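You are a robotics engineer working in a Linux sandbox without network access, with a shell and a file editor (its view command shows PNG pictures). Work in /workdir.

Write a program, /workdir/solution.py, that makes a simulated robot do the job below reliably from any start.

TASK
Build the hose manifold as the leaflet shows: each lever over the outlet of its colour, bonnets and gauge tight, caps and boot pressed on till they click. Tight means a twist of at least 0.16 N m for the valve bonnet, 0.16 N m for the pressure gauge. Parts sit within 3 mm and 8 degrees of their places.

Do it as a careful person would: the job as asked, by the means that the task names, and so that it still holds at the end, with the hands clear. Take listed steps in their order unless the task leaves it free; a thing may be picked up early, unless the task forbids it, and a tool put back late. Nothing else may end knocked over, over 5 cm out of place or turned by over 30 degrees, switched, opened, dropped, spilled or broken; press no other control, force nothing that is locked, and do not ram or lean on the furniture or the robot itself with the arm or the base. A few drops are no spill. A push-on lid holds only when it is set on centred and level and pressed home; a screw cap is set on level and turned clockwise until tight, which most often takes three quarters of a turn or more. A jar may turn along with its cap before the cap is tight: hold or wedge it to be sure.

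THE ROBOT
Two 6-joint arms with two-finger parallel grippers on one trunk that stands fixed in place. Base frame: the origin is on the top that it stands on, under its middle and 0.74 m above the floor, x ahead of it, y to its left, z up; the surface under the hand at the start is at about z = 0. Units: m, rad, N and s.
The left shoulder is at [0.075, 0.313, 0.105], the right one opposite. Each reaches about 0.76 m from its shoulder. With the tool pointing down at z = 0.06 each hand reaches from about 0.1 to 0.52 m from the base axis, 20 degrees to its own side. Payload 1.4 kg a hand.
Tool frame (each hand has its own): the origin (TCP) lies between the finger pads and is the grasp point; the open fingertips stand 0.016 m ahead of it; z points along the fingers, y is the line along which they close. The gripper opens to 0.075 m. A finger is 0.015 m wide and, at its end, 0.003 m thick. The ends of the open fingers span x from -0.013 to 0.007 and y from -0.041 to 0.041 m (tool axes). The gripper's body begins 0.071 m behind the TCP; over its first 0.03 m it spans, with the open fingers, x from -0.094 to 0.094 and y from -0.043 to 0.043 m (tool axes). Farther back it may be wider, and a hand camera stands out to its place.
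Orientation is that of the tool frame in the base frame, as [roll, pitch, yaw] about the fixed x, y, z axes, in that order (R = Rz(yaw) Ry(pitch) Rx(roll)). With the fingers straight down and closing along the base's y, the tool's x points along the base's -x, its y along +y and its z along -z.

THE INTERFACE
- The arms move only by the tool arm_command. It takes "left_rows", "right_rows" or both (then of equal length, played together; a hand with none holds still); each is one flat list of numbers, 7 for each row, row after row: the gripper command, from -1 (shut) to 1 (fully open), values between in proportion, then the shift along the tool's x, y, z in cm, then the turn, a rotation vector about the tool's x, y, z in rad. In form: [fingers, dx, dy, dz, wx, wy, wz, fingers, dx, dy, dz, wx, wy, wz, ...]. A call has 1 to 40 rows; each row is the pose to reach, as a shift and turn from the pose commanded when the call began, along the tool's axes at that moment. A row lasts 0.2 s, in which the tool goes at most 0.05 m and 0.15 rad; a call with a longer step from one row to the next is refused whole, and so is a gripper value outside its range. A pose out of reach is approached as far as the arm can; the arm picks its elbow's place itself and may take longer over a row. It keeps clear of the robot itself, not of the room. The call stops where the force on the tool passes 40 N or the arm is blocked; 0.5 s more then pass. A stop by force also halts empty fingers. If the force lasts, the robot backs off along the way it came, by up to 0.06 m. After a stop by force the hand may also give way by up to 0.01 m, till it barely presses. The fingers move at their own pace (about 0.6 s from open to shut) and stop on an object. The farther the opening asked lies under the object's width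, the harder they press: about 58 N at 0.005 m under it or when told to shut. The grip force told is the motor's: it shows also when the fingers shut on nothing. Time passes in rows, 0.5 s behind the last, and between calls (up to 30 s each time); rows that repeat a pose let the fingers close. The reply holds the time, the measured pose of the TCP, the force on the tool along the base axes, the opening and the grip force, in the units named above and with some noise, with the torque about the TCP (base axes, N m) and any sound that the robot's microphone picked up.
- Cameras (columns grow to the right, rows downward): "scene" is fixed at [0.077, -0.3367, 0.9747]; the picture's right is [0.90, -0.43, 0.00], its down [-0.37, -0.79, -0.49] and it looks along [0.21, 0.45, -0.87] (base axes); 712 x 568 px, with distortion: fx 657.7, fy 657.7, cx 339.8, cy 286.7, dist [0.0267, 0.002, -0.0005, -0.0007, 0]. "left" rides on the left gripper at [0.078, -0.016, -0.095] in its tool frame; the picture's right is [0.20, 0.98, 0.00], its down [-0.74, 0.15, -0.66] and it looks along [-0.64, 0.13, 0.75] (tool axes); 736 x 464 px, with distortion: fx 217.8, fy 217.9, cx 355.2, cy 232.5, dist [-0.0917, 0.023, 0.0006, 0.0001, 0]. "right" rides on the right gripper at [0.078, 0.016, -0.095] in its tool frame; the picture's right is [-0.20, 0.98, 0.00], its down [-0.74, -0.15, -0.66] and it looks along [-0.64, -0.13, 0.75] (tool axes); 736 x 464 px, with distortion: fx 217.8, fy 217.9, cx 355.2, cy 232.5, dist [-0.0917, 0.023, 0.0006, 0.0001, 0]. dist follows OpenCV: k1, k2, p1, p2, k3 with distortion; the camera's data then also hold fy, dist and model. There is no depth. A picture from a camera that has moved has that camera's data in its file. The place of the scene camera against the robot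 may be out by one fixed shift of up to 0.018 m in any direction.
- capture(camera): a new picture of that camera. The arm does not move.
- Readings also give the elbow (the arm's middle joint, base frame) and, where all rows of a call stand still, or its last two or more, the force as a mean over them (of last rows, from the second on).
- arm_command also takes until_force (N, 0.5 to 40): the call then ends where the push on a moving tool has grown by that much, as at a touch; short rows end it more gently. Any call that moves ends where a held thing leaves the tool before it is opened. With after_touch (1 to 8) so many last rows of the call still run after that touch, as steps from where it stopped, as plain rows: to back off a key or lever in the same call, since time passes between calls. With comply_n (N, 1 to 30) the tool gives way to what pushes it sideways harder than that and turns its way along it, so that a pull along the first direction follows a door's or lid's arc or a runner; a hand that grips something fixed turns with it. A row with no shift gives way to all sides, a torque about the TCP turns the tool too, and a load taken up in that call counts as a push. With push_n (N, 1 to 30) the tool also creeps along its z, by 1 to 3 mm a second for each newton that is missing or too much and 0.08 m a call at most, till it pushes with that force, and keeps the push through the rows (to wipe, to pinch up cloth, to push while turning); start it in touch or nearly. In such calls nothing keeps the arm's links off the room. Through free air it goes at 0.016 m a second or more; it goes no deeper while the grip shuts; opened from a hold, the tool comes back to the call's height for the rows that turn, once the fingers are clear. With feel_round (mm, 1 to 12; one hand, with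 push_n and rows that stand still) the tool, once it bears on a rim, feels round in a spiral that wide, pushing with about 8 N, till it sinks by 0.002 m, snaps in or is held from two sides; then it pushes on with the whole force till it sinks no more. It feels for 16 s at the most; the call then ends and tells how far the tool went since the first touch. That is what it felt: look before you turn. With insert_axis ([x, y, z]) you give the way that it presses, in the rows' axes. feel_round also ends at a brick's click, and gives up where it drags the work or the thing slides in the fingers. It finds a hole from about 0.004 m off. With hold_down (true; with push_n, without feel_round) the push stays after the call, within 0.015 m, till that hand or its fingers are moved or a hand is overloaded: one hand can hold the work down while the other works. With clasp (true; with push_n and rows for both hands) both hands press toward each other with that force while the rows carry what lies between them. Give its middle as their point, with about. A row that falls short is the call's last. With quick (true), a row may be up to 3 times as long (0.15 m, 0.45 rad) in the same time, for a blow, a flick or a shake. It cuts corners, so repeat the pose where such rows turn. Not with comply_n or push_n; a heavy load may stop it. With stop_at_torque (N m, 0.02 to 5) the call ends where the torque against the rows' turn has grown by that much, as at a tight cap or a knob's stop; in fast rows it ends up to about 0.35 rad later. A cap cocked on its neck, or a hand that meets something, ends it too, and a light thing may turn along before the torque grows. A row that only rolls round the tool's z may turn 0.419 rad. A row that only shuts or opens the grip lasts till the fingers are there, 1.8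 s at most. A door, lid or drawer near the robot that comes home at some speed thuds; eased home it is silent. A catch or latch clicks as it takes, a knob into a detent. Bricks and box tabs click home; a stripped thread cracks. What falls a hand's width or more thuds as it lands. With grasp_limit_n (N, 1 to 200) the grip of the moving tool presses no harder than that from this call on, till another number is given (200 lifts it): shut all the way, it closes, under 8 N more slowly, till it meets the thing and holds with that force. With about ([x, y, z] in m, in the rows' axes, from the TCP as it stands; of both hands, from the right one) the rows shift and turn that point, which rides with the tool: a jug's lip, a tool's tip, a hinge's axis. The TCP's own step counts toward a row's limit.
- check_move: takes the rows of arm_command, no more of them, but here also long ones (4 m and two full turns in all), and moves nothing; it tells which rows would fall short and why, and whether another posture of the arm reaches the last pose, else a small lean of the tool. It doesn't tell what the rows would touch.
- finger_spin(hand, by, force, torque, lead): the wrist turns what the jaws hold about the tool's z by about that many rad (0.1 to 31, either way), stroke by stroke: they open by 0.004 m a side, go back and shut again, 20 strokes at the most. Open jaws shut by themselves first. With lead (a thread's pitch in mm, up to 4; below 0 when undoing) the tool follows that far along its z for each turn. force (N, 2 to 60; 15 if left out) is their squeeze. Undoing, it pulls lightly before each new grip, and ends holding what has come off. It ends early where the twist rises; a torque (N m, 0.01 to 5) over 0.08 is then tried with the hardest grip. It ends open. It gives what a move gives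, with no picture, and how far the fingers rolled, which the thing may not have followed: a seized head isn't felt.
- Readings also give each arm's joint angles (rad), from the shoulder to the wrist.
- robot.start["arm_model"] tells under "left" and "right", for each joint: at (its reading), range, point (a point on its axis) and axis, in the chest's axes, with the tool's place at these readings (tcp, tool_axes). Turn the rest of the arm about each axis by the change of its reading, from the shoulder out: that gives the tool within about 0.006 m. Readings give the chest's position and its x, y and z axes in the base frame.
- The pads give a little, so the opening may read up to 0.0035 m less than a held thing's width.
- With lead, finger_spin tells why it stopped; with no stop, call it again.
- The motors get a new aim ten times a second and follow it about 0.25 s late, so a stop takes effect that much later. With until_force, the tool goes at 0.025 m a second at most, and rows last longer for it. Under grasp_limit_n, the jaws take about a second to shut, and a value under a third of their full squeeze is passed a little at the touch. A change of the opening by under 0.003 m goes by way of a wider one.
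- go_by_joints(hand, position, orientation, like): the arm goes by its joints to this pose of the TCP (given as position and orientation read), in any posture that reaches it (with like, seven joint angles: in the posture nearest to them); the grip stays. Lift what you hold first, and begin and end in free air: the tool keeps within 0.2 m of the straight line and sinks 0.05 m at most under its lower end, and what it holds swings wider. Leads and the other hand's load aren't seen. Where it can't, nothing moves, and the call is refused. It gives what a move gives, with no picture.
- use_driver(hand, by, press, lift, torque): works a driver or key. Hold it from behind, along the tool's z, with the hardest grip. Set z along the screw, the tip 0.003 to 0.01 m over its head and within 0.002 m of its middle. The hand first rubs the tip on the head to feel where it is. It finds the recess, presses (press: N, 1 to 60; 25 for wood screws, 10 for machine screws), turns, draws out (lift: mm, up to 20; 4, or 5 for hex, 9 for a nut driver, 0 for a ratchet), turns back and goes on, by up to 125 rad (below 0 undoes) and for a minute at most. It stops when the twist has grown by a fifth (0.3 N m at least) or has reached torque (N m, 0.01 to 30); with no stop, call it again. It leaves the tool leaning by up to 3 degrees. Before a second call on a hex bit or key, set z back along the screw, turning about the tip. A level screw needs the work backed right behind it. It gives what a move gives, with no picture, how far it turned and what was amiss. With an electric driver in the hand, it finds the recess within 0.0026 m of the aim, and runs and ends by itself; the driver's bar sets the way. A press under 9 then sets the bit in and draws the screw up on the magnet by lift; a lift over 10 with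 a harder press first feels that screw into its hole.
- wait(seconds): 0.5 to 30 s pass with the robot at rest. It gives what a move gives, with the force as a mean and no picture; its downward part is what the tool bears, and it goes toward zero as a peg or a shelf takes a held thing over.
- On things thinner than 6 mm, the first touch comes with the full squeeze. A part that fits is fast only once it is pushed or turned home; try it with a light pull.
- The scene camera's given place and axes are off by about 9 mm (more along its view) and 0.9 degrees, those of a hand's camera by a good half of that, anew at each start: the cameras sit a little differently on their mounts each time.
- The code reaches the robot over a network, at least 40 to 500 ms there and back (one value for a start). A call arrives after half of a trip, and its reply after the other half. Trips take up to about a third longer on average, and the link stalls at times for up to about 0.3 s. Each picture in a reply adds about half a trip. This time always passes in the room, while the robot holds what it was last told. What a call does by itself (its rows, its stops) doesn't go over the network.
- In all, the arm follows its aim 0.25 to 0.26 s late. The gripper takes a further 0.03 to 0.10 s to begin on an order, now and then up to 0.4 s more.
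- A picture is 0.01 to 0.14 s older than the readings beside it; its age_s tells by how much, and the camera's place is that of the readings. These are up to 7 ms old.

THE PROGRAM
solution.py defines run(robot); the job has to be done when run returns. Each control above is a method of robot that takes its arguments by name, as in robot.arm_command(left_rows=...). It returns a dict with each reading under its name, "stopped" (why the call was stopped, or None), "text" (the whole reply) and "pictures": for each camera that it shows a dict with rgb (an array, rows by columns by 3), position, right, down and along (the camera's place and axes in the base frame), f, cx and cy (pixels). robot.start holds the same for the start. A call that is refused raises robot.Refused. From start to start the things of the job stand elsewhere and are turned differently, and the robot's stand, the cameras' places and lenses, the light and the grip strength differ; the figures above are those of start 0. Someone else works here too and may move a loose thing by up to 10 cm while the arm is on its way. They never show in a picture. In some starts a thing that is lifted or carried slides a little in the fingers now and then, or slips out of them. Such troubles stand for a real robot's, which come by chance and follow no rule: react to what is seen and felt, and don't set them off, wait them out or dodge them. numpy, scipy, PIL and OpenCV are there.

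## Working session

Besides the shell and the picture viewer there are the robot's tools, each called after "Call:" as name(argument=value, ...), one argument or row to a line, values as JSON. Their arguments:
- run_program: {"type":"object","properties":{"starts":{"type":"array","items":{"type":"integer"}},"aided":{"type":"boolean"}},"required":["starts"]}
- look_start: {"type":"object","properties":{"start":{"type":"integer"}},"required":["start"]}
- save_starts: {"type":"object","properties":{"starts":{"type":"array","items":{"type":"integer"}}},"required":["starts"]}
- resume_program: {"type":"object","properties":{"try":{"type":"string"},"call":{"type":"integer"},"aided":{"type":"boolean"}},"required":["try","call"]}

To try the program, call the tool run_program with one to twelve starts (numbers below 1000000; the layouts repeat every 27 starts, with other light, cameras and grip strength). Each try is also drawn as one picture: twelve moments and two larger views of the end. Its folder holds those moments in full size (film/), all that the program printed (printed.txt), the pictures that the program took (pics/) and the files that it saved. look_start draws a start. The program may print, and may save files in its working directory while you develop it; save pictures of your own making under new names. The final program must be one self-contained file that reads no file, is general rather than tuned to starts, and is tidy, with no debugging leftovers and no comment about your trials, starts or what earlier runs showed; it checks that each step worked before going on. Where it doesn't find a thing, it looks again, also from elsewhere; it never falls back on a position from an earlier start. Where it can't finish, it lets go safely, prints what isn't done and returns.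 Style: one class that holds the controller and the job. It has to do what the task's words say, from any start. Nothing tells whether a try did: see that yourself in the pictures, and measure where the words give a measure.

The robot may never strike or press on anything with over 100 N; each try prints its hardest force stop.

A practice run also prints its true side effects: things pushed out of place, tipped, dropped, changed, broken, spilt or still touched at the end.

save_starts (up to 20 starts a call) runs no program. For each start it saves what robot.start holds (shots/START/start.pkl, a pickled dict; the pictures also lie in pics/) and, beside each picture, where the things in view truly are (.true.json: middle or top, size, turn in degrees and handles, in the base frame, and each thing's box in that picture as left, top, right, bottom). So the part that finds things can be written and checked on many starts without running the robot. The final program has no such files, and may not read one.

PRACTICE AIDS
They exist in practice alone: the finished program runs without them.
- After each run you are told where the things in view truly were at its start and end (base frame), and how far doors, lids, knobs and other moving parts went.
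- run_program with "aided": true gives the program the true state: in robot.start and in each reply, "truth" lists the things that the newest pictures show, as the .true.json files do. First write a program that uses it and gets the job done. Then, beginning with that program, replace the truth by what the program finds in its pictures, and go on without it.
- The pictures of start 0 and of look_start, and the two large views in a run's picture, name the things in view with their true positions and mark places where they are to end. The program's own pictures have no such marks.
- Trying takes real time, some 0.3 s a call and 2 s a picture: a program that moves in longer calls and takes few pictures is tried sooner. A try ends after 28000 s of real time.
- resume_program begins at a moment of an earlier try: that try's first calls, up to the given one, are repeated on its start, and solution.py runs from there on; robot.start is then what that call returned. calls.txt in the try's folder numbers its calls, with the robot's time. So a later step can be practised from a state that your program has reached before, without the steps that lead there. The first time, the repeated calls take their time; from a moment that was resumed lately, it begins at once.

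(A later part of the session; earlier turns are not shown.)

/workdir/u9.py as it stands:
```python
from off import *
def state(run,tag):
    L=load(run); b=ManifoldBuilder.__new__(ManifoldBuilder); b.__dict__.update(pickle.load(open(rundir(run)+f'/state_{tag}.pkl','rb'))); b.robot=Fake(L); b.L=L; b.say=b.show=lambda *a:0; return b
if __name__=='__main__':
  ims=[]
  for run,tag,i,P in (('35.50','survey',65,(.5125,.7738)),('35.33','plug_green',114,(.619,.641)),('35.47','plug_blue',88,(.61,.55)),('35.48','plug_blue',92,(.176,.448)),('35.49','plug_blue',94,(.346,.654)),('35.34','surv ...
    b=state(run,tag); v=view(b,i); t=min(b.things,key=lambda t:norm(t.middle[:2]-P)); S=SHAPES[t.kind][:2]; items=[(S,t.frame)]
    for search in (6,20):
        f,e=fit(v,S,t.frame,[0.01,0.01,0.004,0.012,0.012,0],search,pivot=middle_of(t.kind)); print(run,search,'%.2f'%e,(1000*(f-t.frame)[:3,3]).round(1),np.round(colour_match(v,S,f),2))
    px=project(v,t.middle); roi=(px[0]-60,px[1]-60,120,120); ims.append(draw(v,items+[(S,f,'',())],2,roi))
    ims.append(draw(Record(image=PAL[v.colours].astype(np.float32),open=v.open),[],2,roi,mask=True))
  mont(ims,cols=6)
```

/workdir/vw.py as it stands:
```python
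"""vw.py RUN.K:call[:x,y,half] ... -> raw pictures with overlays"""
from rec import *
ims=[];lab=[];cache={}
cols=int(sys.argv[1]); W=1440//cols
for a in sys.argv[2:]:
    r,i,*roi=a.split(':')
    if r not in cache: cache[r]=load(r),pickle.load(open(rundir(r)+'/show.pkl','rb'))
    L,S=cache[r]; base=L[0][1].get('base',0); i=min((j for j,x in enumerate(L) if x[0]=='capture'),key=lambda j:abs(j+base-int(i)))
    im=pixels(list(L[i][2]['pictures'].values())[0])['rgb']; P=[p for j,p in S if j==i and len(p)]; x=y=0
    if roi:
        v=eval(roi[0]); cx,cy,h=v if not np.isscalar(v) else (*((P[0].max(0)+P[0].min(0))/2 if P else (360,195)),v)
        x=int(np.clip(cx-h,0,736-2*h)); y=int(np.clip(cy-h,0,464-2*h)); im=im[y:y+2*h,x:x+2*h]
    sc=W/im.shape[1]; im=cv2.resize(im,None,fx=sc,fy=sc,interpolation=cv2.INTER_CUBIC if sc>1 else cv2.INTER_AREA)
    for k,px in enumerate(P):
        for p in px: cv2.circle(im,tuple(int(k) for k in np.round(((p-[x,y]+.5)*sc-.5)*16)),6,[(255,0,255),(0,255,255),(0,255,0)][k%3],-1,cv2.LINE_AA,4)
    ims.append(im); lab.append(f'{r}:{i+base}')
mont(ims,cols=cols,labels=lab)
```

```bash
cd /workdir && cat src/d_see.py
```

```text
    # ---------------------------------------------------------------- seeing

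    def camera_at(self, arm, q, errors):
        return self.tip(arm, q, errors) @ arm.mount @ nudge(errors[6:12])

    def look(self, arm):
        picture = self.robot.capture(camera=arm.name)["pictures"][arm.name]
        arm.q = self.blend(arm, camera_pose(picture) @ inv(arm.mount), arm.q, 0.004)
        image = cv2.GaussianBlur(np.asarray(picture["rgb"], np.float32), (0, 0), 0.6)
        view = Record(arm=arm, q=arm.q, pose=self.camera_at(arm, arm.q, arm.errors), image=image,
                      focal=np.array([picture["f"], picture["fy"]]), centre=np.array([picture["cx"], picture["cy"]]),
                      distortion=picture["dist"], varied=None)
        shown = np.zeros(image.shape[:2], np.uint8)
        shown[3:350, 3:-3] = 1
        for side in (1, -1):
            finger = [(x, side * (arm.width / 2 + y), z) for x, y, z in FINGER * MM]
            pixels = to_pixels(view, carry(inv(arm.mount @ nudge(arm.errors[6:12])), finger))
            hull = cv2.convexHull(np.round(pixels).astype(np.int32))
            cv2.fillConvexPoly(shown, hull, 0)
            cv2.polylines(shown, [hull], True, 0, 4 if arm.errors.any() else 16)
        view.open = shown > 0
        if arm.grey is None:
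            arm.grey = self.table_colour(view)
        view.colours = colours_of(image, arm.grey)
        return view

    def table_colour(self, view):
        spots = np.stack(np.meshgrid(np.arange(0.15, 0.56, 0.01), np.arange(-0.2, 0.6, 0.01), [0]), -1).reshape(-1, 3)
        spots = spots[carry(inv(view.pose), spots)[:, 2] > 0.1]
        pixels = project(view, spots)
        colours = value_at(view.image, pixels[value_at(view.open, pixels)])
        colours = colours[(colours.max(1) < 245) & (colours.min(1) > 40)]
        return np.median(colours / colours.mean(1, keepdims=True), axis=0)

    def spot(self, view, slack, near=None):
        """The things that a picture shows; slack is how far the camera's height may be off."""
        found = [self.sight(view, thing.kind, thing.frame, slack, search) for thing in self.things for search in (6, 16)
                 if near is not None and norm(thing.middle - near) < 0.01]
        patches = [(kind, main_solid(kind)) for kind in SHAPES] + [("gauge", GAUGE_STEM)]
        for colour in {main.colour for _, main in patches}:
            mask = ((view.colours == colour) & view.open).astype(np.uint8)
            for contour in cv2.findContours(mask, cv2.RETR_EXTERNAL, cv2.CHAIN_APPROX_NONE)[0]:
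                hull = cv2.convexHull(contour)
                if cv2.contourArea(hull) >= 25:
                    found += [self.sight(view, kind, frame, slack) for kind, main in patches if main.colour == colour
                              for frame in self.guesses(view, kind, main, hull, near)]
        kept = []
        for sighting in sorted(filter(None, found), key=lambda s: -s.score):
            if all(norm(sighting.pixel - other.pixel) * sighting.distance / view.focal[0] > 0.014 for other in kept):
                kept.append(sighting)
        return kept

    def guesses(self, view, kind, main, hull, near):
        """The ways in which a thing could rest so that its solid main shows as this patch of colour."""
        moments, eye, is_stem = cv2.moments(hull), view.pose[:3, 3], main is not main_solid(kind)
        pixel = np.array([moments["m10"], moments["m01"]]) / moments["m00"]
        for rest, headings in rests(kind)[is_stem:None if kind in self.unsteady else 1]:
            middle = carry(rest, middle_of(kind, main))
            place = on_level(view, pixel, middle[2])[0]
            if norm(place - eye) > 0.58 or (near is not None and norm((place - near)[:2]) > 0.15):
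                continue
            if "lever" in kind:
                patch = cv2.moments((on_level(view, hull[:, 0], middle[2])[:, :2] / MM).astype(np.float32))
                place = np.array([patch["m10"] / patch["m00"] * MM, patch["m01"] / patch["m00"] * MM, middle[2]])
                headings = np.arctan2(2 * patch["mu11"], patch["mu20"] - patch["mu02"]) / 2 + np.array([0, np.pi])
            ranked = []
            for heading in headings:
                frame = upright(place, heading) @ pose(-middle) @ rest
                if main.colour == WHITE and frame[:3, 2] @ unit(eye - place) < 0.2:
                    continue
                shape = placed([Record(**{**vars(main), "edges": "T" if main.colour == WHITE else "TB"})], frame)
                model = cv2.convexHull(project(view, edges_of(shape, eye, 0.005)[0]).astype(np.float32))
                common, area = cv2.intersectConvexConvex(model, hull.astype(np.float32))[0], cv2.contourArea(model)
                overlap = common / (area + moments["m00"] - common)
                if overlap < 0.2 and "lever" not in kind:
                    break
                if overlap > 0.5:
                    ranked.append((edge_score(view, SHAPES[kind], frame) if is_stem else overlap, frame))
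            yield from (frame for _, frame in sorted(ranked, key=lambda r: -r[0])[:2])

    def sight(self, view, kind, frame, slack, search=0):
        """Fits one thing near frame; None if it isn't there. For a thing that is expected within
        search pixels, a clear outline is enough."""
        solids = SHAPES[kind][:2] if kind == "plug" else SHAPES[kind]
        turns = 0.2 if abs(frame[2, 2]) < 0.95 or not solids[0].round else 0
        frame, edges = fit(view, solids, frame, [0.01, 0.01, slack, 3 * slack, 3 * slack, turns], search or 3,
                           pivot=middle_of(kind))
        colour, shown = colour_match(view, solids, frame) if edges > 0.35 else (0, 0)
        if search and edges > 0.45:
            colour = max(colour, 0.7)
        if colour < 0.35 or shown < 0.7:
            return None
        middle = carry(frame, middle_of(kind))
        return Record(kind=kind, view=view, frame=frame, pixel=project(view, middle), jacobian=None,
                      score=edges * min(colour + 0.2, 1), distance=norm(middle - view.pose[:3, 3]))

    def resting_frame(self, sighting, table=0.0):
        """Where a sighted thing rests, given that it rests on the table at that height."""
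        kind, frame = sighting.kind, sighting.frame
        rest = min((rest for rest, _ in rests(kind)), key=lambda r: abs(r[2, 2] - frame[2, 2]))
        middle = carry(rest, middle_of(kind))
        heading = bearing((frame @ inv(rest))[:3, 0])
        return upright(on_level(sighting.view, sighting.pixel, middle[2] + table)[0], heading) @ pose(-middle) @ rest

    def gather(self, sightings, gate):
        """Groups sightings into things."""
        things = []
        for sighting in sorted(sightings, key=lambda s: s.distance / s.score):
            frame = self.resting_frame(sighting)
            middle = carry(frame, middle_of(sighting.kind))
            same = [t for t in things if t.kind == sighting.kind and abs(t.middle[2] - middle[2]) < 1e-3
                    and all(s.view is not sighting.view for s in t.sightings)]
            thing = min(same, key=lambda t: norm(t.middle - middle), default=None)
            if thing and norm(thing.middle - middle) < gate * (sighting.distance / 0.3) ** 1.5:
                thing.sightings.append(sighting)
            else:
                things.append(Record(kind=sighting.kind, frame=frame, middle=middle, sightings=[sighting]))
        return things

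    def fingertip_pixels(self, views):
        """Where the tips of the open fingers show; they are what stays dark in all pictures."""
        light = np.percentile([view.image.mean(2) for view in views], 70, axis=0).astype(np.float32)
        arm, tips = views[0].arm, []
        for x, y in np.round(to_pixels(views[0], carry(inv(arm.mount), OPEN_TIPS))).astype(int):
            patch = cv2.resize(light[y - 28:y + 36, x - 28:x + 28], None, fx=4, fy=4, interpolation=cv2.INTER_CUBIC)
            dark = patch < (np.percentile(patch, 5) + np.median(patch[:100])) / 2
            labels = cv2.connectedComponents(dark.astype(np.uint8))[1]
            rows, columns = np.nonzero(labels == np.bincount(labels[-1], labels[-1] > 0).argmax())
            tips.append([(columns[rows < rows.min() + 10].mean() - 1.5) / 4 + x - 28, rows.min() / 4 - 0.5 + y - 28])
        return np.array(tips)

    def measures(self, view, points):
        """Where points, given in the camera's frame, show in the picture, and how far off they are."""
        return np.c_[to_pixels(view, points), norm(points, axis=1)]

    def calibrate(self, marks, tolerance, rounds=3):
        """Finds the errors of the joints and camera mounts that make all sightings and touches agree."""
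        marks = [mark for mark in marks if len(mark.sightings) > 1]
        size, changes = 2 * (ERRORS + len(marks)), 1e-5 * np.eye(ERRORS)
        for _ in range(rounds):
            normal, pull = np.eye(size) * 10, np.zeros(size)

            def add(columns, jacobian, miss, weight):
                normal[np.ix_(columns, columns)] += jacobian.T * weight @ jacobian
                pull[columns] += jacobian.T * weight @ miss

            for index, mark in enumerate(marks):
                for s in mark.sightings:
                    expected = self.measures(s.view, carry(inv(s.view.pose), mark.middle[None]))[0]
                    if s.jacobian is None:
                        points = [carry(v, mark.middle) for v in self.varied(s.view)]
                        points += [carry(inv(s.view.pose), mark.middle + 1e-5 * e) for e in np.eye(3)[:2]]
                        s.jacobian = (self.measures(s.view, np.array(points)) - expected).T / 1e-5
                    columns = np.r_[np.arange(ERRORS) + ERRORS * (s.view.arm is self.right),
                                    2 * (ERRORS + index) + np.arange(2)]
                    noise = np.r_[[np.hypot(0.6, 0.12 / s.distance)] * 2, 0.1 * s.distance ** 2 if s.distance < 0.21 else 1]
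                    miss = np.r_[s.pixel, s.distance] - expected
                    add(columns, s.jacobian, miss, (s.score / noise) ** 2 / (1 + (norm(miss / noise) / tolerance) ** 2))
            for index, arm in enumerate(self.arms):
                view, columns = next(v for v in self.shots if v.arm is arm), np.arange(ERRORS) + ERRORS * index
                tips = [to_pixels(view, carry(inv(arm.mount @ nudge(arm.errors[6:12] + 1e-5 * e)), OPEN_TIPS)).ravel()
                        for e in np.eye(7)[:, 1:]]
                add(columns[6:12], (np.array(tips[1:]) - tips[0]).T / 1e-5, arm.tip_pixels.ravel() - tips[0], 3.0)
                add(columns, np.diag(1 / ERROR_SIZES), -arm.errors / ERROR_SIZES, 1.0)
                for touch in arm.touches:
                    height = self.tip_height(arm, touch.q)
                    if touch.slope is None:
                        touch.slope = np.array([[self.tip_height(arm, touch.q, arm.errors + e) - height for e in changes]]) / 1e-5
                    add(columns, touch.slope, np.array([-height]), 1 / (0.0005 ** 2 + (height / 6) ** 2))
            step = np.linalg.solve(normal, pull)
            for index, arm in enumerate(self.arms):
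                arm.errors = arm.errors + step[ERRORS * index:ERRORS * (index + 1)]
            for mark, shift in zip(marks, step[2 * ERRORS:].reshape(-1, 2)):
                mark.middle, mark.frame = mark.middle + [*shift, 0], moved(mark.frame, [*shift, 0])
            for view in self.shots:
                view.pose = self.camera_at(view.arm, view.q, view.arm.errors)

    def varied(self, view):
        """The base frame as the camera sees it, with each error of the arm changed a little."""
        if view.varied is None or view.varied[0] is not view.pose:
            view.varied = view.pose, [inv(self.camera_at(view.arm, view.q, view.arm.errors + 1e-5 * e)) for e in np.eye(ERRORS)]
        return view.varied[1]

    def map_table(self, views):
        """Calibrates the arms from these pictures and lists the things in them, the surest first."""
        self.shots += views
        sightings = [s for view in views for s in self.spot(view, 0.012) if s.score > 0.45]
        for gate, tolerance, distance in ((0.03, 12, 0.36), (0.02, 5, 0.45), (0.01, 2.5, 0.6)):
            self.calibrate(self.gather([s for s in sightings if s.distance < distance], gate), tolerance)
        sightings = [s for view in views for s in self.spot(view, 0.002) if s.score > 0.4]
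        things = self.gather(sightings, 0.006)
        self.calibrate(things, 1.5)
        for thing in things:
            thing.support = sum(s.score ** 2 for s in thing.sightings)
        return things

    def lies_free(self, sighting):
        """Whether this can be a loose thing, rather than a piece of the manifold or a drawing on the leaflet."""
        eye, fixtures = sighting.view.pose[:3, 3], self.fixtures()
        middle = carry(self.resting_frame(sighting), middle_of(sighting.kind))[None]
        return (sighting.kind not in ("seat", "port") and cast(fixtures, eye, middle - eye)[0][0] > 1
                and clearance(fixtures, middle)[0] > 0)

    def update_map(self, view, near=None):
        """Enters what a new picture shows lying about; returns those things."""
        shown = []
        for sighting in self.spot(view, 0.004, near):
            if sighting.score < 0.4 or not self.lies_free(sighting):
                continue
            frame = self.resting_frame(sighting)
            middle = carry(frame, middle_of(sighting.kind))
            same = [t for t in self.things if t.kind == sighting.kind and norm(t.middle - middle) < 0.02
                    and abs(t.frame[2, 2] - frame[2, 2]) < 0.1 and all(t is not other for other in shown)]
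            thing = max(same, key=lambda t: t.support, default=None)
            if thing is None:
                thing = self.enter_thing(sighting.kind, frame, 0)
            if all(sighting.distance / sighting.score < s.distance / s.score for s in thing.sightings):
                thing.frame = moved(frame, thing.middle - middle)
            thing.sightings.append(sighting)
            thing.support += sighting.score ** 2
            shown.append(thing)
        view.image = view.colours = view.open = None
        self.shots.append(view)
        for tolerance in (5, 1.5):
            self.calibrate(self.marks, tolerance, rounds=1)
        return shown

    def enter_thing(self, kind, frame, support):
        thing = Record(kind=kind, frame=frame, middle=carry(frame, middle_of(kind)), sightings=[], support=support)
        self.things.append(thing)
        self.marks.append(thing)
        return thing
```

```bash
cd /workdir && cat src/b_shapes.py
```

```text
# ------------------------------------------------------------------ shapes (lengths in mm)

PLAIN, RED, BRASS, GREEN, BLUE, BLACK, WHITE, STEEL = range(8)
ALONG_X, ALONG_Y = turn([0, np.pi / 2, 0]), turn([-np.pi / 2, 0, 0])


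def solid(half, low, high, colour, hole=None, at=(0, 0, 0), axes=np.eye(3), edges="TBStb"):
    """A cylinder (half is a radius) or a block (half is a pair). Its edges are those at the Top, Bottom
    and Sides, and at the top and bottom of its hole."""
    return Record(round=np.isscalar(half), half=np.array(half) * MM, low=low * MM, high=high * MM, colour=colour,
                  hole=None if hole is None else np.array(hole) * MM, frame=pose(np.array(at) * MM, axes), edges=edges)


def placed(solids, frame):
    return [Record(**{**vars(s), "frame": frame @ s.frame}) for s in solids]


def lever_shape(colour):
    return [solid((13.3, 11.1), 0, 14.8, STEEL, (6.6, 4.3), edges="TBSt"),
            solid((10, 5.3), 3, 11.3, STEEL, at=(23.3, 0, 0), edges="T"),
            solid((27.3, 9.3), 2, 13, colour, at=(60.3, 0, 0), edges="TB")]


SHAPES = {
    "plug": [solid(15.75, 0, 47.6, BRASS), solid(7, 47.6, 74, STEEL), solid((5.65, 3.8), 74, 95, STEEL),
             solid(3.25, 95, 104, STEEL)],
    "ring": [solid(15.5, 0.5, 13.7, WHITE, 7.3)],
    "bonnet": [solid(25.3, 0, 21.4, BRASS, 7.5, edges="TBSt")],
    "gauge": [solid(21.7, 17, 37, STEEL, edges="BS"), solid(19.7, 36, 37.3, WHITE, edges="T"),
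              solid(10, 8.5, 17, BRASS, edges=""), solid(6, 0, 8.5, BRASS, edges="BS")],
    "boot": [solid(27, 0, 19.8, BLACK, 19.6, edges="TBSt")],
    "collar": [solid(13.1, 0.7, 8.3, BLACK, 7.55)],
    "green lever": lever_shape(GREEN), "yellow lever": lever_shape(BRASS), "blue lever": lever_shape(BLUE),
    "cap": [solid(9.5, 0.5, 9.7, RED), solid(6.5, 9.7, 12.8, RED, edges="T")],
    "stand": [solid((30, 30), 0, 5, BRASS, edges="T"), solid(20, 5, 19, BRASS, 7.4, edges="TBSt")],
    "seat": [solid(20.4, 61, 72, BRASS, 16.6, edges="TSt"), solid(26, 5, 58, RED, 17, edges="")],
    "port": [solid(13, 76, 79.4, BRASS, 6.4, edges="Tt"), solid(24, 5, 60, RED, edges="")],
}
TIPPED = {"gauge": (47, 90, 180), "plug": (90,), "bonnet": (90, 180)}  # angles at which these stay lying
GAUGE_STEM = solid(8.5, 0, 17, BRASS)  # thread and nut as one
# The plug with a round head, while it isn't known which way its flats lie.
ANY_PLUG = [*SHAPES["plug"][:2], solid(6, 74, 95, STEEL, edges=""), SHAPES["plug"][3]]
BODY = [solid((33, 126), 0, 60, RED, at=(62, 0, 0)), solid((30, 44), 0, 82, STEEL, at=(106, 0, 0)),
        *(solid((53, 26), 0, 58, RED, at=(-22, side * PITCH / MM, 0)) for side in (1, 0, -1))]
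ROBOT = [solid(53, 0, 58, BLACK), solid(38, 58, 110, BLACK), solid(20, 110, 1000, BLACK),
         *(solid((45, 100), 0, 12, BLACK, at=(55, y, 0)) for y in (300, -300))]
ARM_BASE = [solid(50, 0, 140, BLACK)]
LEAFLET = [solid((100, 215), 0, 300, WHITE, at=(94, 0, -34), axes=turn([0, rad(20), 0]))]  # from the middle of its foot


def tipped(kind, angle):
    """The pose of a round thing that rests on the table, tipped over by angle."""
    sin, cos = abs(np.sin(rad(angle))), np.cos(rad(angle))
    height = max(s.half * sin - z * cos for s in SHAPES[kind] if s.round for z in (s.low, s.high))
    return pose(UP * height, turn([0, rad(angle), 0]))


def rests(kind):
    """The ways in which a thing may rest, each with the headings that look different."""
    headings = rad(np.arange(0, 360, 12))
    return [(np.eye(4), headings[:8 if kind == "stand" else 1]),
            *((tipped(kind, angle), headings[:1 if angle == 180 else None]) for angle in TIPPED.get(kind, ()))]


def stances(kind, frame):
    """The ways of putting down a thing that lay at frame: upright, or at least more so than it was."""
    poses = [tipped(kind, side * angle) for angle in TIPPED.get(kind, ()) for side in (1, -1)]
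    return [np.eye(4), *(stance for stance in poses if stance[2, 2] > frame[2, 2] + 0.1)]


def shape_of(kind):
    return ANY_PLUG if kind == "plug" else SHAPES[kind]


def main_solid(kind):
    return next(s for s in SHAPES[kind] if s.colour != STEEL)


def middle_of(kind, main=None):
    main = main or main_solid(kind)
    return main.frame[:3, 3] + UP * (main.high if main.colour == WHITE else (main.low + main.high) / 2)


def top_of(solids):
    return max(s.high + s.frame[2, 3] for s in solids)


def clearance(solids, points):
    """How far each point stays off the solids, which count as reaching down to the table."""
    least = np.full(len(points), 1.0)
    for s in solids:
        local = (points - s.frame[:3, 3]) @ s.frame[:3, :3]
        beside = norm(local[:, :2], axis=1) - s.half if s.round else (abs(local[:, :2]) - s.half).max(1)
        below = s.low - local[:, 2] if s.frame[2, 2] < 0.95 else -1
        least = np.minimum(least, np.maximum(np.maximum(beside, below), local[:, 2] - s.high))
    return least


def hand_points():
    """Points all over one finger, and over the gripper's body and camera."""
    lines = np.vstack([np.linspace(*ends, 12) for ends in combinations(FINGER, 2)])
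    finger = lines[np.unique(np.round(lines / 8), axis=0, return_index=True)[1]]
    body = list(product(range(-92, 97, 17), range(-44, 45, 22), [-87]))
    camera = unit(np.array(list(product((-1, 0, 1), repeat=3)), float)) * [20, 36, 20] + [80, 0, -111]
    return finger * MM, np.vstack([body, camera]) * MM


FINGER_POINTS, PALM_POINTS = hand_points()


def palm_height(hand):
    return carry(hand, PALM_POINTS)[:, 2].min()


def chord(is_round, half, start, direction):
    """Where rays enter and leave an endless cylinder or square tube."""
    start, direction = start[:2], np.where(abs(direction[:, :2]) < 1e-9, 1e-9, direction[:, :2])
    if is_round:
        a, b = (direction ** 2).sum(1), direction @ start
        root = np.sqrt(np.maximum(b * b - a * (start @ start - half * half), 0))
        return (-b - root) / a, (-b + root) / a
    one, other = (-half - start) / direction, (half - start) / direction
    return np.minimum(one, other).max(1), np.maximum(one, other).min(1)


def cast(solids, eye, rays):
    """How far each ray goes, in lengths of itself, and the colour that it meets."""
    reach, colour = np.full(len(rays), np.inf), np.full(len(rays), -1)
    for s in solids:
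        start, direction = (eye - s.frame[:3, 3]) @ s.frame[:3, :3], rays @ s.frame[:3, :3]
        slope = np.where(abs(direction[:, 2]) < 1e-9, 1e-9, direction[:, 2])
        one, other = (s.low + 1e-4 - start[2]) / slope, (s.high - 1e-4 - start[2]) / slope
        enter, leave = chord(s.round, s.half - 1e-4, start, direction)
        enter, leave = np.maximum(enter, np.minimum(one, other)), np.minimum(leave, np.maximum(one, other))
        inside = np.zeros(len(rays), bool)
        if s.hole is not None:
            hole_in, hole_out = chord(s.round, s.hole + 1e-4, start, direction)
            inside = (hole_in < enter) & (enter < hole_out)
            enter = np.where(inside, hole_out, enter)
        hit = (enter < leave) & (enter > 0) & (enter < reach)
        reach[hit], colour[hit] = enter[hit], np.where(inside, STEEL, s.colour)[hit]
    return reach, colour


def edges_of(solids, eye, step):
    """Points on the edges and outlines of solids, and the direction of the edge at each."""
    all_points, all_directions = [], []
    for s in solids:
        seen_from, points, directions, lines = carry(inv(s.frame), eye), [], [], []
        for half, z, name in ((s.half, s.high, "T"), (s.half, s.low, "B"), (s.hole, s.high, "t"), (s.hole, s.low, "b")):
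            if half is None or name not in s.edges:
                continue
            if s.round:
                angles = np.linspace(0, 2 * np.pi, max(12, int(2 * np.pi * half / step)), endpoint=False)
                points.append(np.c_[half * np.cos(angles), half * np.sin(angles), z + 0 * angles])
                directions.append(np.c_[-np.sin(angles), np.cos(angles), 0 * angles])
            else:
                corners = [(*(half * sign), z) for sign in ((1, 1), (-1, 1), (-1, -1), (1, -1))]
                lines += [(corners[i - 1], corners[i]) for i in range(4)]
        if "S" in s.edges:
            feet = [] if s.round else [s.half * (i, j) for i in (1, -1) for j in (1, -1)]
            if s.round and norm(seen_from[:2]) > 1.05 * s.half:
                spread = np.arccos(s.half / norm(seen_from[:2]))
                feet = [polar(bearing(seen_from) + side * spread, s.half)[:2] for side in (1, -1)]
            lines += [((*foot, s.low), (*foot, s.high)) for foot in feet]
        for first, last in np.array(lines):
            count = max(2, int(norm(last - first) / step))
            points.append(first + (last - first) * (np.arange(count)[:, None] + 0.5) / count)
            directions.append(np.tile(unit(last - first), (count, 1)))
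        if points:
            all_points.append(carry(s.frame, np.vstack(points)))
            all_directions.append(np.vstack(directions) @ s.frame[:3, :3].T)
    return np.vstack(all_points), np.vstack(all_directions)


# ------------------------------------------------------------------ pictures


def camera_pose(picture):
    axes = np.transpose([picture["right"], picture["down"], picture["along"]])
    return pose(picture["position"], Rotation.from_matrix(axes).as_matrix())


def read_pose(reply, hand):
    return pose(reply[hand + "_position"], Rotation.from_euler("xyz", reply[hand + "_orientation"]).as_matrix()) @ TIP


def to_pixels(view, points):
    """Where points, given in the camera's frame, show in the picture."""
    depth = np.maximum(points[..., 2], 1e-3)
    x, y = points[..., 0] / depth, points[..., 1] / depth
    k1, k2, p1, p2, k3 = view.distortion
    r = x * x + y * y
    gain = 1 + r * (k1 + r * (k2 + r * k3))
    return np.stack([x * gain + 2 * p1 * x * y + p2 * (r + 2 * x * x),
                     y * gain + p1 * (r + 2 * y * y) + 2 * p2 * x * y], -1) * view.focal + view.centre


def project(view, points):
    return to_pixels(view, carry(inv(view.pose), points))


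def rays_of(view, pixels):
    """The directions, in the base frame, in which pixels look."""
    seen = np.clip((np.reshape(pixels, (-1, 2)) - view.centre) / view.focal, -1.8, 1.8)
    flat = np.c_[seen, np.ones(len(seen))]
    for _ in range(8):
        flat[:, :2] += 0.7 * (seen - (to_pixels(view, flat) - view.centre) / view.focal)
    return unit(flat @ view.pose[:3, :3].T)


def on_level(view, pixels, height):
    rays, eye = rays_of(view, pixels), view.pose[:3, 3]
    return eye + rays * ((height - eye[2]) / np.minimum(rays[:, 2], -1e-3))[:, None]


def value_at(image, pixels):
    height, width = image.shape[:2]
    return image[np.clip(np.round(pixels[..., 1]), 0, height - 1).astype(int),
                 np.clip(np.round(pixels[..., 0]), 0, width - 1).astype(int)]


def colours_of(image, grey):
    """Names the colour of each pixel; grey is the colour of the table."""
    hue, saturation, value = cv2.split(cv2.cvtColor((image * (grey.mean() / grey)).astype(np.float32), cv2.COLOR_RGB2HSV))
    light = image.mean(2)
    small = cv2.resize(light.astype(np.uint8), None, fx=0.25, fy=0.25, interpolation=cv2.INTER_AREA)
    around = cv2.resize(cv2.medianBlur(small, 27), light.shape[::-1]).astype(np.float32)
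    colours = np.zeros(light.shape, np.uint8)
    colours[(light > np.minimum(1.1 * around + 3, (around + 255) / 2)) & (saturation < 0.25)] = WHITE
    colours[(light < 0.6 * around) | (value < 0.42 * np.median(light[:350]))] = BLACK
    strong = (saturation > 0.3) & (saturation * value > 16)
    for colour, low, high in ((BRASS, 21, 66), (GREEN, 85, 175), (BLUE, 195, 250)):
        colours[strong & (hue > low) & (hue < high)] = colour
    colours[strong & (saturation > 0.42) & ((hue < 21) | (hue > 340))] = RED
    return colours


def outline(view, solids, frame, blockers=()):
    """The visible edges of solids at frame: their points (in that frame), pixels and normals in the picture."""
    eye = carry(inv(frame), view.pose[:3, 3])
    points, directions = edges_of(solids, eye, norm(eye - solids[0].frame[:3, 3] - UP * solids[0].high) / 150)
    to_camera = inv(view.pose) @ frame
    pixels = to_pixels(view, carry(to_camera, points))
    along = unit(to_pixels(view, carry(to_camera, points + 1e-4 * directions)) - pixels)
    shows = value_at(view.open, pixels) & (carry(to_camera, points)[:, 2] > 0.02)
    shows &= cast([*solids, *placed(blockers, inv(frame))], eye, points - eye)[0] > 0.999
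    return points[shows], pixels[shows], along[shows][:, ::-1] * [1, -1]


def nearest_edges(view, pixels, normals, window):
    """How far along each normal the picture has an edge, and how distinct that edge is (0 to 1)."""
    steps = np.arange(-window - 1.5, window + 1.51, 0.5)
    where = (pixels[:, None] + normals[:, None] * steps[:, None]).astype(np.float32)
    profile = cv2.remap(view.image, where[..., 0], where[..., 1], cv2.INTER_LINEAR, borderMode=cv2.BORDER_REPLICATE)
    slope, steps = norm(profile[:, 2:] - profile[:, :-2], axis=2), steps[1:-1]
    peaks = (slope[:, 1:-1] >= slope[:, :-2]) & (slope[:, 1:-1] > slope[:, 2:])
    best = (peaks * np.sqrt(slope[:, 1:-1]) * np.exp(-0.5 * (steps[1:-1] / window) ** 2)).argmax(1) + 1
    before, peak, after = (slope[np.arange(len(pixels)), best + i] for i in (-1, 0, 1))
    offset = steps[best] + np.clip(0.25 * (before - after) / np.minimum(before - 2 * peak + after, -1e-6), -0.5, 0.5)
    return offset, peaks.any(1) * np.clip((peak - 3) / 12, 0, 1)


def edge_score(view, solids, frame):
    _, pixels, normals = outline(view, solids, frame)
    if len(pixels) < 12:
        return 0.0
    offsets, weights = nearest_edges(view, pixels, normals, 3)
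    return (weights * np.exp(-0.1 * offsets ** 2)).mean()


def best_shift(view, pixels, normals, window):
    """The shift in the picture that lays most of an outline onto edges."""
    steps = np.arange(-window, window + 1)
    shifts = np.stack(np.meshgrid(steps, steps), -1).reshape(-1, 2)
    where = pixels[:, None] + shifts
    right, down = ((value_at(view.image, where + e) - value_at(view.image, where - e)) / 2 for e in np.eye(2))
    across = norm(right * normals[:, None, :1] + down * normals[:, None, 1:], axis=2)
    along = norm(right * normals[:, None, 1:] - down * normals[:, None, :1], axis=2)
    scores = np.clip((across - along) / (across + 6), 0, 1).mean(0)
    return shifts[(scores * (1 - 0.15 * (norm(shifts, axis=1) / window) ** 2)).argmax()]


def fit(view, solids, frame, spread, search=0, blockers=(), pivot=(0, 0, 0), axes=np.eye(3)):
    """Lays solids onto the edges in a picture, starting from frame.

    spread tells how far the frame may be off: shifts along axes, and turns about the base's axes at pivot.
    Returns the new frame and the share of the outline that lies on edges."""
    spread, state, anchor = np.array(spread, float) + 1e-7, np.zeros(6), carry(frame, pivot)

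    def frame_at(six):
        return pose(anchor + axes @ six[:3], turn(six[3:])) @ pose(-anchor) @ frame

    for window in ((0,) if search else ()) + (3, 2, 1.5, 1.5):
        points, pixels, normals = outline(view, solids, frame_at(state), blockers)
        if len(points) < 12:
            return frame, 0.0
        if window:
            offsets, weights = nearest_edges(view, pixels, normals, window)
        else:
            offsets, weights = normals @ best_shift(view, pixels, normals, search), np.ones(len(points))
        jacobian = np.transpose([((project(view, carry(frame_at(state + 1e-5 * e), points)) - pixels) * normals).sum(1)
                                 for e in np.eye(6)]) / 1e-5
        weights = weights * min(1, 80 / len(points))
        step = np.zeros(6)
        for scale in (window + 1, window / 2 + 0.1, window / 3 + 0.1):
            robust = weights / (1 + ((offsets - jacobian @ step) / scale) ** 2)
            step = np.linalg.solve(jacobian.T @ (jacobian * robust[:, None]) + np.diag(spread ** -2),
                                   jacobian.T @ (offsets * robust) - state / spread ** 2)
        state = state + step
    on_edges = (abs(offsets - jacobian @ step) < 0.8) * weights / min(1, 80 / len(points))
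    return frame_at(state), on_edges.mean()


def colour_match(view, solids, frame, blockers=()):
    """How well the colours in the picture are those of solids at frame (0 to 1), and the share that is in view."""
    solids = placed(solids, frame)
    corners = project(view, edges_of(solids, view.pose[:3, 3], 0.008)[0])
    low, high = corners.min(0), corners.max(0)
    low, high = low - 0.12 * (high - low) - 2, high + 0.12 * (high - low) + 2
    pixels = np.stack(np.meshgrid(*np.linspace(low, high, 28).T), -1).reshape(-1, 2)
    rays, eye = rays_of(view, pixels), view.pose[:3, 3]
    reach, expected = cast(solids, eye, rays)
    shows = value_at(view.open, pixels) & (cast(blockers, eye, rays)[0] >= reach)
    seen, outside = value_at(view.colours, pixels), shows & (expected < 0)
    patches = [(colour, shows & (expected == colour)) for colour in dict.fromkeys(s.colour for s in solids)]
    patches = [(colour, where) for colour, where in patches if colour != STEEL and where.sum() >= 10]
    if not patches:
        return 0.0, 0.0
    right = min((seen[where] == colour).mean() for colour, where in patches if where.sum() >= patches[0][1].sum())
    return right - (seen[outside] == patches[0][0]).sum() / max(outside.sum(), 100), shows[expected >= 0].mean()
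```

```bash
cd /workdir && cat rec.py | sed -n 1,200p; cat seg.sh sum.sh; tail -n 30 runs/039_start116/out.txt | cut -c1-200
```

```text
import pickle,numpy as np,cv2,glob,os,sys,time
np.set_printoptions(precision=4,suppress=True,linewidth=200)
class Rec:
    """Proxy that logs every call (pictures without pixels)."""
    def __init__(s,robot): s.r=robot; s.start=robot.start; s.Refused=robot.Refused; s.log=[('start',{},s.strip(robot.start))]; s.lags=[]
    def strip(s,r): return {k:({c:{a:b for a,b in p.items() if a!='rgb'} for c,p in v.items()} if k=='pictures' else v) for k,v in r.items()}
    def __getattr__(s,name):
        def f(**kw):
            r=getattr(s.r,name)(**kw); s.log.append((name,kw,s.strip(r))); return r
        return f
    def save(s): pickle.dump(s.log,open('log.pkl','wb')); pickle.dump(s.lags,open('lags.pkl','wb'))
def rundir(run):
    """'-' = newest, '12.5' = call 12 start 5, '-.5' = newest call, start 5"""
    run=str(run); n,_,k=run.partition('.')
    if n=='-': n=sorted(glob.glob('/workdir/runs/*'))[-1].split('/')[-1][:3]
    return sorted(glob.glob(f'/workdir/runs/{int(n):03d}_*'+(f'start{k}' if k else '')))[0]
def load(run):
    d=rundir(run); L=pickle.load(open(d+'/log.pkl','rb')); F=sorted(glob.glob(d+'/pics/*.png'),key=lambda f:int(os.path.basename(f).split('_')[0]))
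    F=F[len(F)-sum(len(r.get('pictures') or {}) for n,k,r in L[1:]):]; i=0
    for name,kw,r in L:
        for c,p in (r.get('pictures') or {}).items():
            if name=='start': p['file']=d+f'/pics/000_{c}.png'
            else: p['file']=F[i]; i+=1
    return L
def pixels(p):
    if 'rgb' not in p: p['rgb']=np.ascontiguousarray(cv2.imread(p['file'])[...,::-1])
    return p
def mont(ims,out='/workdir/v/a.png',cols=2,labels=None,scale=1):
    ims=[cv2.resize(np.ascontiguousarray(i[...,::-1]),None,fx=scale,fy=scale,interpolation=cv2.INTER_CUBIC if scale>1 else cv2.INTER_AREA) for i in ims]
    H=max(i.shape[0] for i in ims);W=max(i.shape[1] for i in ims)
    ims=[cv2.copyMakeBorder(i,0,H-i.shape[0],0,W-i.shape[1],0) for i in ims]
    for k,i in enumerate(ims): cv2.putText(i,str(labels[k] if labels else k),(4,14),0,0.45,(0,255,255),1)
    ims+=[ims[0]*0]*(-len(ims)%cols)
    cv2.imwrite(out,np.vstack([np.hstack(ims[k:k+cols]) for k in range(0,len(ims),cols)]))
def devclass(Base):
    import main
    class D(Base):
        def say(s,*a):
            f=lambda x: '['+' '.join('%.1f'%(1000*k) for k in x)+']' if isinstance(x,np.ndarray) else '%.4g'%x if isinstance(x,float) else str(x)
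            print(len(s.robot.log)+s.__dict__.get('base',0)-1,*map(f,a),file=OUT,flush=True)
            if a[0]=='TROUBLE':
                s.troubles=s.__dict__.get('troubles',0)+1
                if s.troubles>=MAXT[0]: raise Abort()
            if s.reply['time']>MAXT[1]: MAXT[1]=1e9; raise Abort()
        def show(s,view,solids,frame,blockers=()):
            SHOW.append((len(s.robot.log)-1,main.outline(view,solids,frame,blockers)[1].astype(np.float32)))
        def keep(s,tag):
            for v in s.shots: v.image=v.colours=v.open=None
            d={k:v for k,v in s.__dict__.items() if k!='robot'}; d['base']=len(s.robot.log)+s.__dict__.get('base',0)-1
            pickle.dump(d,open(f'state_{tag}.pkl','wb')); s.say('== checkpoint',tag)
        def truth(s,name):
            T=[t for t in s.robot.log[-1][2].get('truth') or [] if name in t['name']]; p=s.tip(s.left)[:3,3]
            if T: t=min(T,key=lambda t:np.linalg.norm(t['centre']-p)); s.say('    TRUTH',name,t['centre'],t.get('yaw'),t.get('tilt'),t['foot_top_z'])
    return D
class Abort(Exception): pass
SHOW=[]; OUT=None; MAXT=[3,1e9]
def start(robot,state=None):
    global OUT
    import main
    OUT=open('out.txt','w'); robot=Rec(robot); D=devclass(main.ManifoldBuilder)
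    if state is None: return D(robot)
    b=D.__new__(D); b.__dict__.update(pickle.load(open(rundir(state[0])+f'/state_{state[1]}.pkl','rb'))); b.robot=robot; robot.log[0][1]['base']=b.base; b.troubles=0; b.__dict__.setdefault('tried',[]); return b
def finish(b):
    b.robot.save(); pickle.dump(SHOW,open('show.pkl','wb'))
def whole(robot,state=None,only=None,limit=1500,troubles=3,seconds=4000):
    """The job, going on with the other stations after a failure, with a checkpoint after each step."""
    import main,traceback,shutil
    MAXT[:]=troubles,seconds
    b=start(robot,state); shutil.copy(main.__file__,'main_copy.txt'); failed=[]; t0=time.time()
    try:
        if state is None: b.survey(); b.keep('survey')
        for kind,st in b.steps():
            if kind in st.done or st.name in failed: continue
            if only and not only(kind,st): continue
            if len(b.robot.log)>limit: b.say('LIMIT'); break
            b.say('=====',kind,st.name,'t=%.0f real=%.0f'%(b.reply['time'],time.time()-t0))
            try: b.install(kind,st); b.keep(kind.split()[-1]+'_'+st.name)
            except (main.Trouble,main.DeadEnd) as e: b.say('FAILED',kind,st.name,e); failed.append(st.name)
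            finish(b)
        if 'truth' in b.robot.start:
            f=b.valves[1].frame[:3,3]; b.fly(b.left,main.hand_pose(f*[0.9,1,1]+[0,0,0.2],main.bearing(f-b.left.base),0.2),0.075); T=b.robot.capture(camera='left')['truth']
            B=next(t for t in T if 'body' in t['name']); F=np.linalg.inv(main.upright(np.array(B['centre'])*[1,1,0],np.radians(B['yaw']+90)))
            b.say('FINAL',' '.join('%s(%.0f,%.0f,%.0f%s%s)'%(t['name'].split()[-1],*main.carry(F,t['centre'])*1000,',y%.0f'%np.degrees(main.wrap(np.radians(t['yaw']-B['yaw']))) if 'lever' in t['name'] else '',',t%d'%t['tilt'] if t['tilt']>2 else '') for t in sorted(T,key=lambda t:t['name']) if t['centre'][2]>0.06))
        for a in b.arms: b.park(a)
        b.say('END',failed,'t=%.0f real=%.0f'%(b.reply['time'],time.time()-t0))
    except Abort: b.say('ABORT','t=%.0f'%b.reply['time'])
    except Exception: b.say('CRASH',traceback.format_exc())
    finally: finish(b)
def hardest(robot,port=True,valve=True,**kw):
    """one valve and the port, with the worst placed parts"""
    import main
    B=main.ManifoldBuilder; plan=B.plan; drag=B.drag
    def hard(b,t):
        r=min(np.linalg.norm((t.middle-a.base)[:2]) for a in b.arms); return max((r-0.4)/0.28,(0.25-r)/0.16,(0.2-np.linalg.norm(t.middle[:2]))/0.1)
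    def ok(b,t):
        T=[o for o in b.things if o.kind==t.kind and o.support>0.7] or [t]
        if any(o.support>=10 and len(o.sightings)<3 for o in T): return t.support>=10 and len(t.sightings)<3
        return t is max(T,key=lambda o:hard(b,o))
    B.plan=lambda b,T,st: plan(b,[t for t in T if ok(b,t)],st)
    B.drag=lambda b,t,a: ok(b,t) and drag(b,t,a)
    steps=B.steps
    def some(b):
        c=max((t for t in b.things if 'lever' in t.kind),key=lambda t:hard(b,t)).kind.split()[0]
        return [(k,s) for k,s in steps(b) if s.name==c and valve or s.name=='port' and port]
    B.steps=some; whole(robot,**kw)
def tipping(robot,**kw):
    """tips parts over on purpose, then mounts just those"""
    import main
    B=main.ManifoldBuilder; plan,drag,steps,install,stances=B.plan,B.drag,B.steps,B.install,main.stances; others=[]
    ok=lambda t: all(np.linalg.norm(t.middle-o)>0.015 for o in others)
    B.plan=lambda b,T,st: plan(b,[t for t in T if ok(t)],st)
    B.drag=lambda b,t,a: ok(t) and drag(b,t,a)
    B.steps=lambda b:[(k,s) for k,s in steps(b) if k in('plug','ring','bonnet') and s is b.valves[1] or k=='gauge']
    def inst(b,kind,st):
        if kind!='ring':
            b.station=st; b.unsteady.add(kind); T=sorted((t for t in b.things if t.kind==kind and t.support>0.7),key=lambda t:abs(np.linalg.norm(t.middle-b.left.base)-0.33))
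            others[:]=[t.middle for t in T[1:]]; b.mounting_heading=lambda *a:(0,-1)
            for angle in (90,180)[:1 if kind=='plug' else 2]:
                main.stances=lambda k,f:[main.tipped(k,s*angle) for s in (1,-1)]
                for _ in range(3):
                    try:
                        g=b.plan([max((t for t in b.things if t.kind==kind and ok(t)),key=lambda t:t.support)],st)
                        if g is None: b.say('no grasp to tip'); break
                        if b.pick(g): b.put_down(g.arm); break
                    except main.Trouble as e: b.say('TROUBLE tipping',e); break
            main.stances=stances; del b.mounting_heading
            b.things=[t for t in b.things if t.kind!=kind or not ok(t)]; b.say('-- tipped')
            for v in b.tour(b.left,9):
                S=[t for t in b.update_map(v) if t.kind==kind and ok(t)]
                if S: b.say('   seen',*['%s %.0f %.2f'%((t.middle*1000).round(),np.degrees(np.arccos(t.frame[2,2])),t.sightings[-1].score) for t in S])
                if any(t.support>1.2 for t in S): break
            b.truth(kind)
        install(b,kind,st)
    B.install=inst; whole(robot,**kw)
#!/bin/sh
# seg.sh RUN.START from to [grep -v pattern]
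r=$(printf %03d ${1%.*}); awk -v a=$2 -v b=$3 '$1>=a && $1<=b' runs/${r}_start${1#*.}/out.txt | grep -vE "head pan|${4:-^$}" | sed -E 's/ +/ /g'
#!/bin/sh
# sum.sh RUN [starts]: short account of each try
r=$(printf %03d $1); shift
for d in $(ls -d runs/${r}_start*); do k=${d#*start}; if [ -n "$1" ] && ! echo " $* " | grep -q " $k "; then continue; fi
echo "## $k ($((k%27))): $(grep -E "=====|TROUBLE|FAILED|CRASH|ABORT|END|Stopped|dragged|not seen|gone|search|no room|look2 failed|>>|swing" $d/out.txt | grep -vE "head pan|torque grew|heard: snap|left the tool" | sed -E 's/ +/ /g; s/ real=.*//; s/===== ([a-z]+ lever|[a-z]+) [a-z]+ t=([0-9]+)/\1@\2/; s/(green|yellow|blue) lever/lever/; s/dragged to.*/dragged/; s/stopped in row [0-9]+ //' | cut -c1-80 | tr '\n' ';')"; done
119    seen [ 77. 607.  16.] 90 0.68
119     TRUTH plug [0.054, 0.608, 0.016] 81 90 [-0.007, 0.038]
119 pick plug left [77.0 607.1 15.7] yaw -96 tilt 22 skew 0 room 13 relay
121    look1 [0.5 0.0 0.0] 0.78
123    look2 [-45.9 7.1 -0.0] 0.75 depth z 16.6
128       steer 5 [0.9 0.3 0.7]
129    width 0.0311 [36.1 4.5 -49.5]
130 TROUBLE the fingers did not get hold of the plug
130 TROUBLE freeing a place is out of reach
131 FAILED plug yellow a place is out of reach
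131 ===== gauge port t=312 real=360
131 pick gauge left [383.9 610.8 37.3] yaw -60 tilt 43 skew 0 room 11 relay
131 TROUBLE tipping a place is out of reach
131 no grasp to tip
131 -- tipped
131 FAILED gauge port a place is out of reach
131 CRASH Traceback (most recent call last):
  File "/workdir/rec.py", line 81, in whole
    f=b.valves[1].frame[:3,3]; b.fly(b.left,main.hand_pose(f*[0.9,1,1]+[0,0,0.2],main.bearing(f-b.left.base),0.2),0.075); T=b.robot.capture(camera='left')['truth']
                               ~~~~~^^^^^^^^^^^^^^^^^^^^^^^^^^^^^^^^^^^^^^^^^^^^^^^^^^^^^^^^^^^^^^^^^^^^^^^^^^^^^^^^^^^^
  File "/workdir/main.py", line 691, in fly
    if not self.follow(arm, self.route(arm, goal), opening, rest=2):
                            ~~~~~~~~~~^^^^^^^^^^^
  File "/workdir/main.py", line 679, in route
    return self.joint_path(arm, [p for leg in zip(stops, stops[1:]) for p in self.swing(arm, *leg)])
           ~~~~~~~~~~~~~~~^^^^^^^^^^^^^^^^^^^^^^^^^^^^^^^^^^^^^^^^^^^^^^^^^^^^^^^^^^^^^^^^^^^^^^^^^^
  File "/workdir/main.py", line 642, in joint_path
    raise Trouble("a place is out of reach")
main.Trouble: a place is out of reach
```

```bash
cd /workdir && export OMP_NUM_THREADS=1 OPENBLAS_NUM_THREADS=1; cat w2.py | head -40; python3 vw.py 2 39.116:119 39.116:121 39.116:123 39.111:121; grep -vE "steer|touch" runs/039_start111/out.txt | tail -n 40 | cut -c1-160
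```

```text
from u9 import *
b=state('38.87','bonnet_blue'); b.unsteady={'gauge','plug'}
ims=[]; t=b.enter_thing('gauge',upright((0.057,0.1135,0))@tipped('gauge',180),1)
for i in [i for i in caps(b) if 798<=i<=950][:40]:
    v=view(b,i)
    S=[s for s in b.spot(v,0.004,t.middle) if s.kind=='gauge' or norm(b.resting_frame(s)[:2,3]-[0.054,0.116])<0.03]
    if S or value_at(v.open,project(v,np.array([[0.054,0.116,0.02]])))[0]: print(i,[(s.kind,'%.0f'%np.degrees(np.arccos(s.frame[2,2])),'%.2f'%s.score,(b.resting_frame(s)[:2,3]*1000).round(0).tolist()) for s in S],'d %.2f'%norm(v.pose[:3,3]-[0.054,0.116,0.02]))
    if i in (801,803,805,809,849,930,933,847):
        f=S[0].frame if S else upright((0.054,0.116,0))@tipped('gauge',180); px=project(v,f[:3,3]); r=int(8/norm(v.pose[:3,3]-f[:3,3])); roi=(px[0]-r,px[1]-r,2*r,2*r)
        ims.append(draw(v,[(SHAPES['gauge'],f)],170/r,roi)); 
mont(ims,cols=4)
157 TROUBLE the fingers did not get hold of the plug
162     station 0.86 [0.6 1.1 0.0]
162   CHECK plug 0.20 [-0.2 0.0 10.6] heading 0.0  0.12 0.19 0.20 0.18 0.14 0.12 0.06
162     TRUTH plug [0.161, 0.227, 0.052] -58 0 [0.0, 0.104]
164     station 0.83 [0.9 2.1 0.0]
164   CHECK plug 0.20 [-0.3 0.2 12.4] heading 0.0  0.11 0.06 0.20 0.19 0.13 0.10 0.11
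164     TRUTH plug [0.161, 0.227, 0.052] -58 0 [0.0, 0.104]
166     station 0.87 [-1.4 -2.7 0.0]
166   CHECK plug 0.18 [-0.1 0.2 17.4] heading 0.0  0.14 0.15 0.10 0.18 0.12 0.07 0.06
166     TRUTH plug [0.161, 0.227, 0.052] -58 0 [0.0, 0.104]
166 pick plug left [237.9 25.9 15.7] yaw 34 tilt 31 skew 0 room 32 relay
168    look1 [-43.3 18.3 0.0] 0.83
168 pick plug right [238.4 25.3 15.7] yaw 95 tilt 31 skew 0 room 23 relay
171    look1 [42.0 -18.5 0.0] 0.82
171 pick plug left [236.7 25.9 15.7] yaw 34 tilt 22 skew 0 room 13 relay
174    look1 [0.6 -0.2 0.0] 0.75
176    look2 [1.8 1.7 -0.0] 0.72 depth z 16.1
180    width 0.0132 [-60.6 0.8 17.2]
182     held 0.75 [-60.8 1.7 17.4] axis [-918.9 394.1]
182 put down plug [140.0 620.0 0.0] 105 [0.0 0.0 1000.0]
182 TROUBLE a place is out of reach
183 put down plug [140.0 620.0 0.0] 105 [0.0 0.0 1000.0]
183 TROUBLE freeing a place is out of reach
185    >> heard: thud
186     station 0.89 [0.3 1.1 0.0]
186   CHECK plug 0.24 [-0.3 -0.0 10.0] heading 0.0  0.14 0.18 0.24 0.18 0.14 0.15 0.10
186     TRUTH plug [0.161, 0.227, 0.052] -58 0 [0.0, 0.104]
188     station 0.84 [0.0 -0.3 0.0]
188   CHECK plug 0.25 [-0.3 0.0 17.9] heading 0.0  0.10 0.11 0.21 0.25 0.13 0.14 0.13
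188     TRUTH plug [0.161, 0.227, 0.052] -58 0 [0.0, 0.104]
190     station 0.89 [0.0 1.1 0.0]
190   CHECK plug 0.24 [-0.2 0.1 18.0] heading 0.0  0.10 0.14 0.11 0.24 0.12 0.11 0.09
190     TRUTH plug [0.161, 0.227, 0.052] -58 0 [0.0, 0.104]
190 search plug
202 pick plug left [240.7 26.4 15.7] yaw 32 tilt 22 skew 0 room 13 relay
204    look1 [-0.0 -0.1 0.0] 0.74
206    look2 [-43.0 19.7 0.0] 0.71 depth z 16.2
214    width 0.0304 [47.7 6.3 -42.7]
215 TROUBLE the fingers did not get hold of the plug
215 ABORT t=543
```

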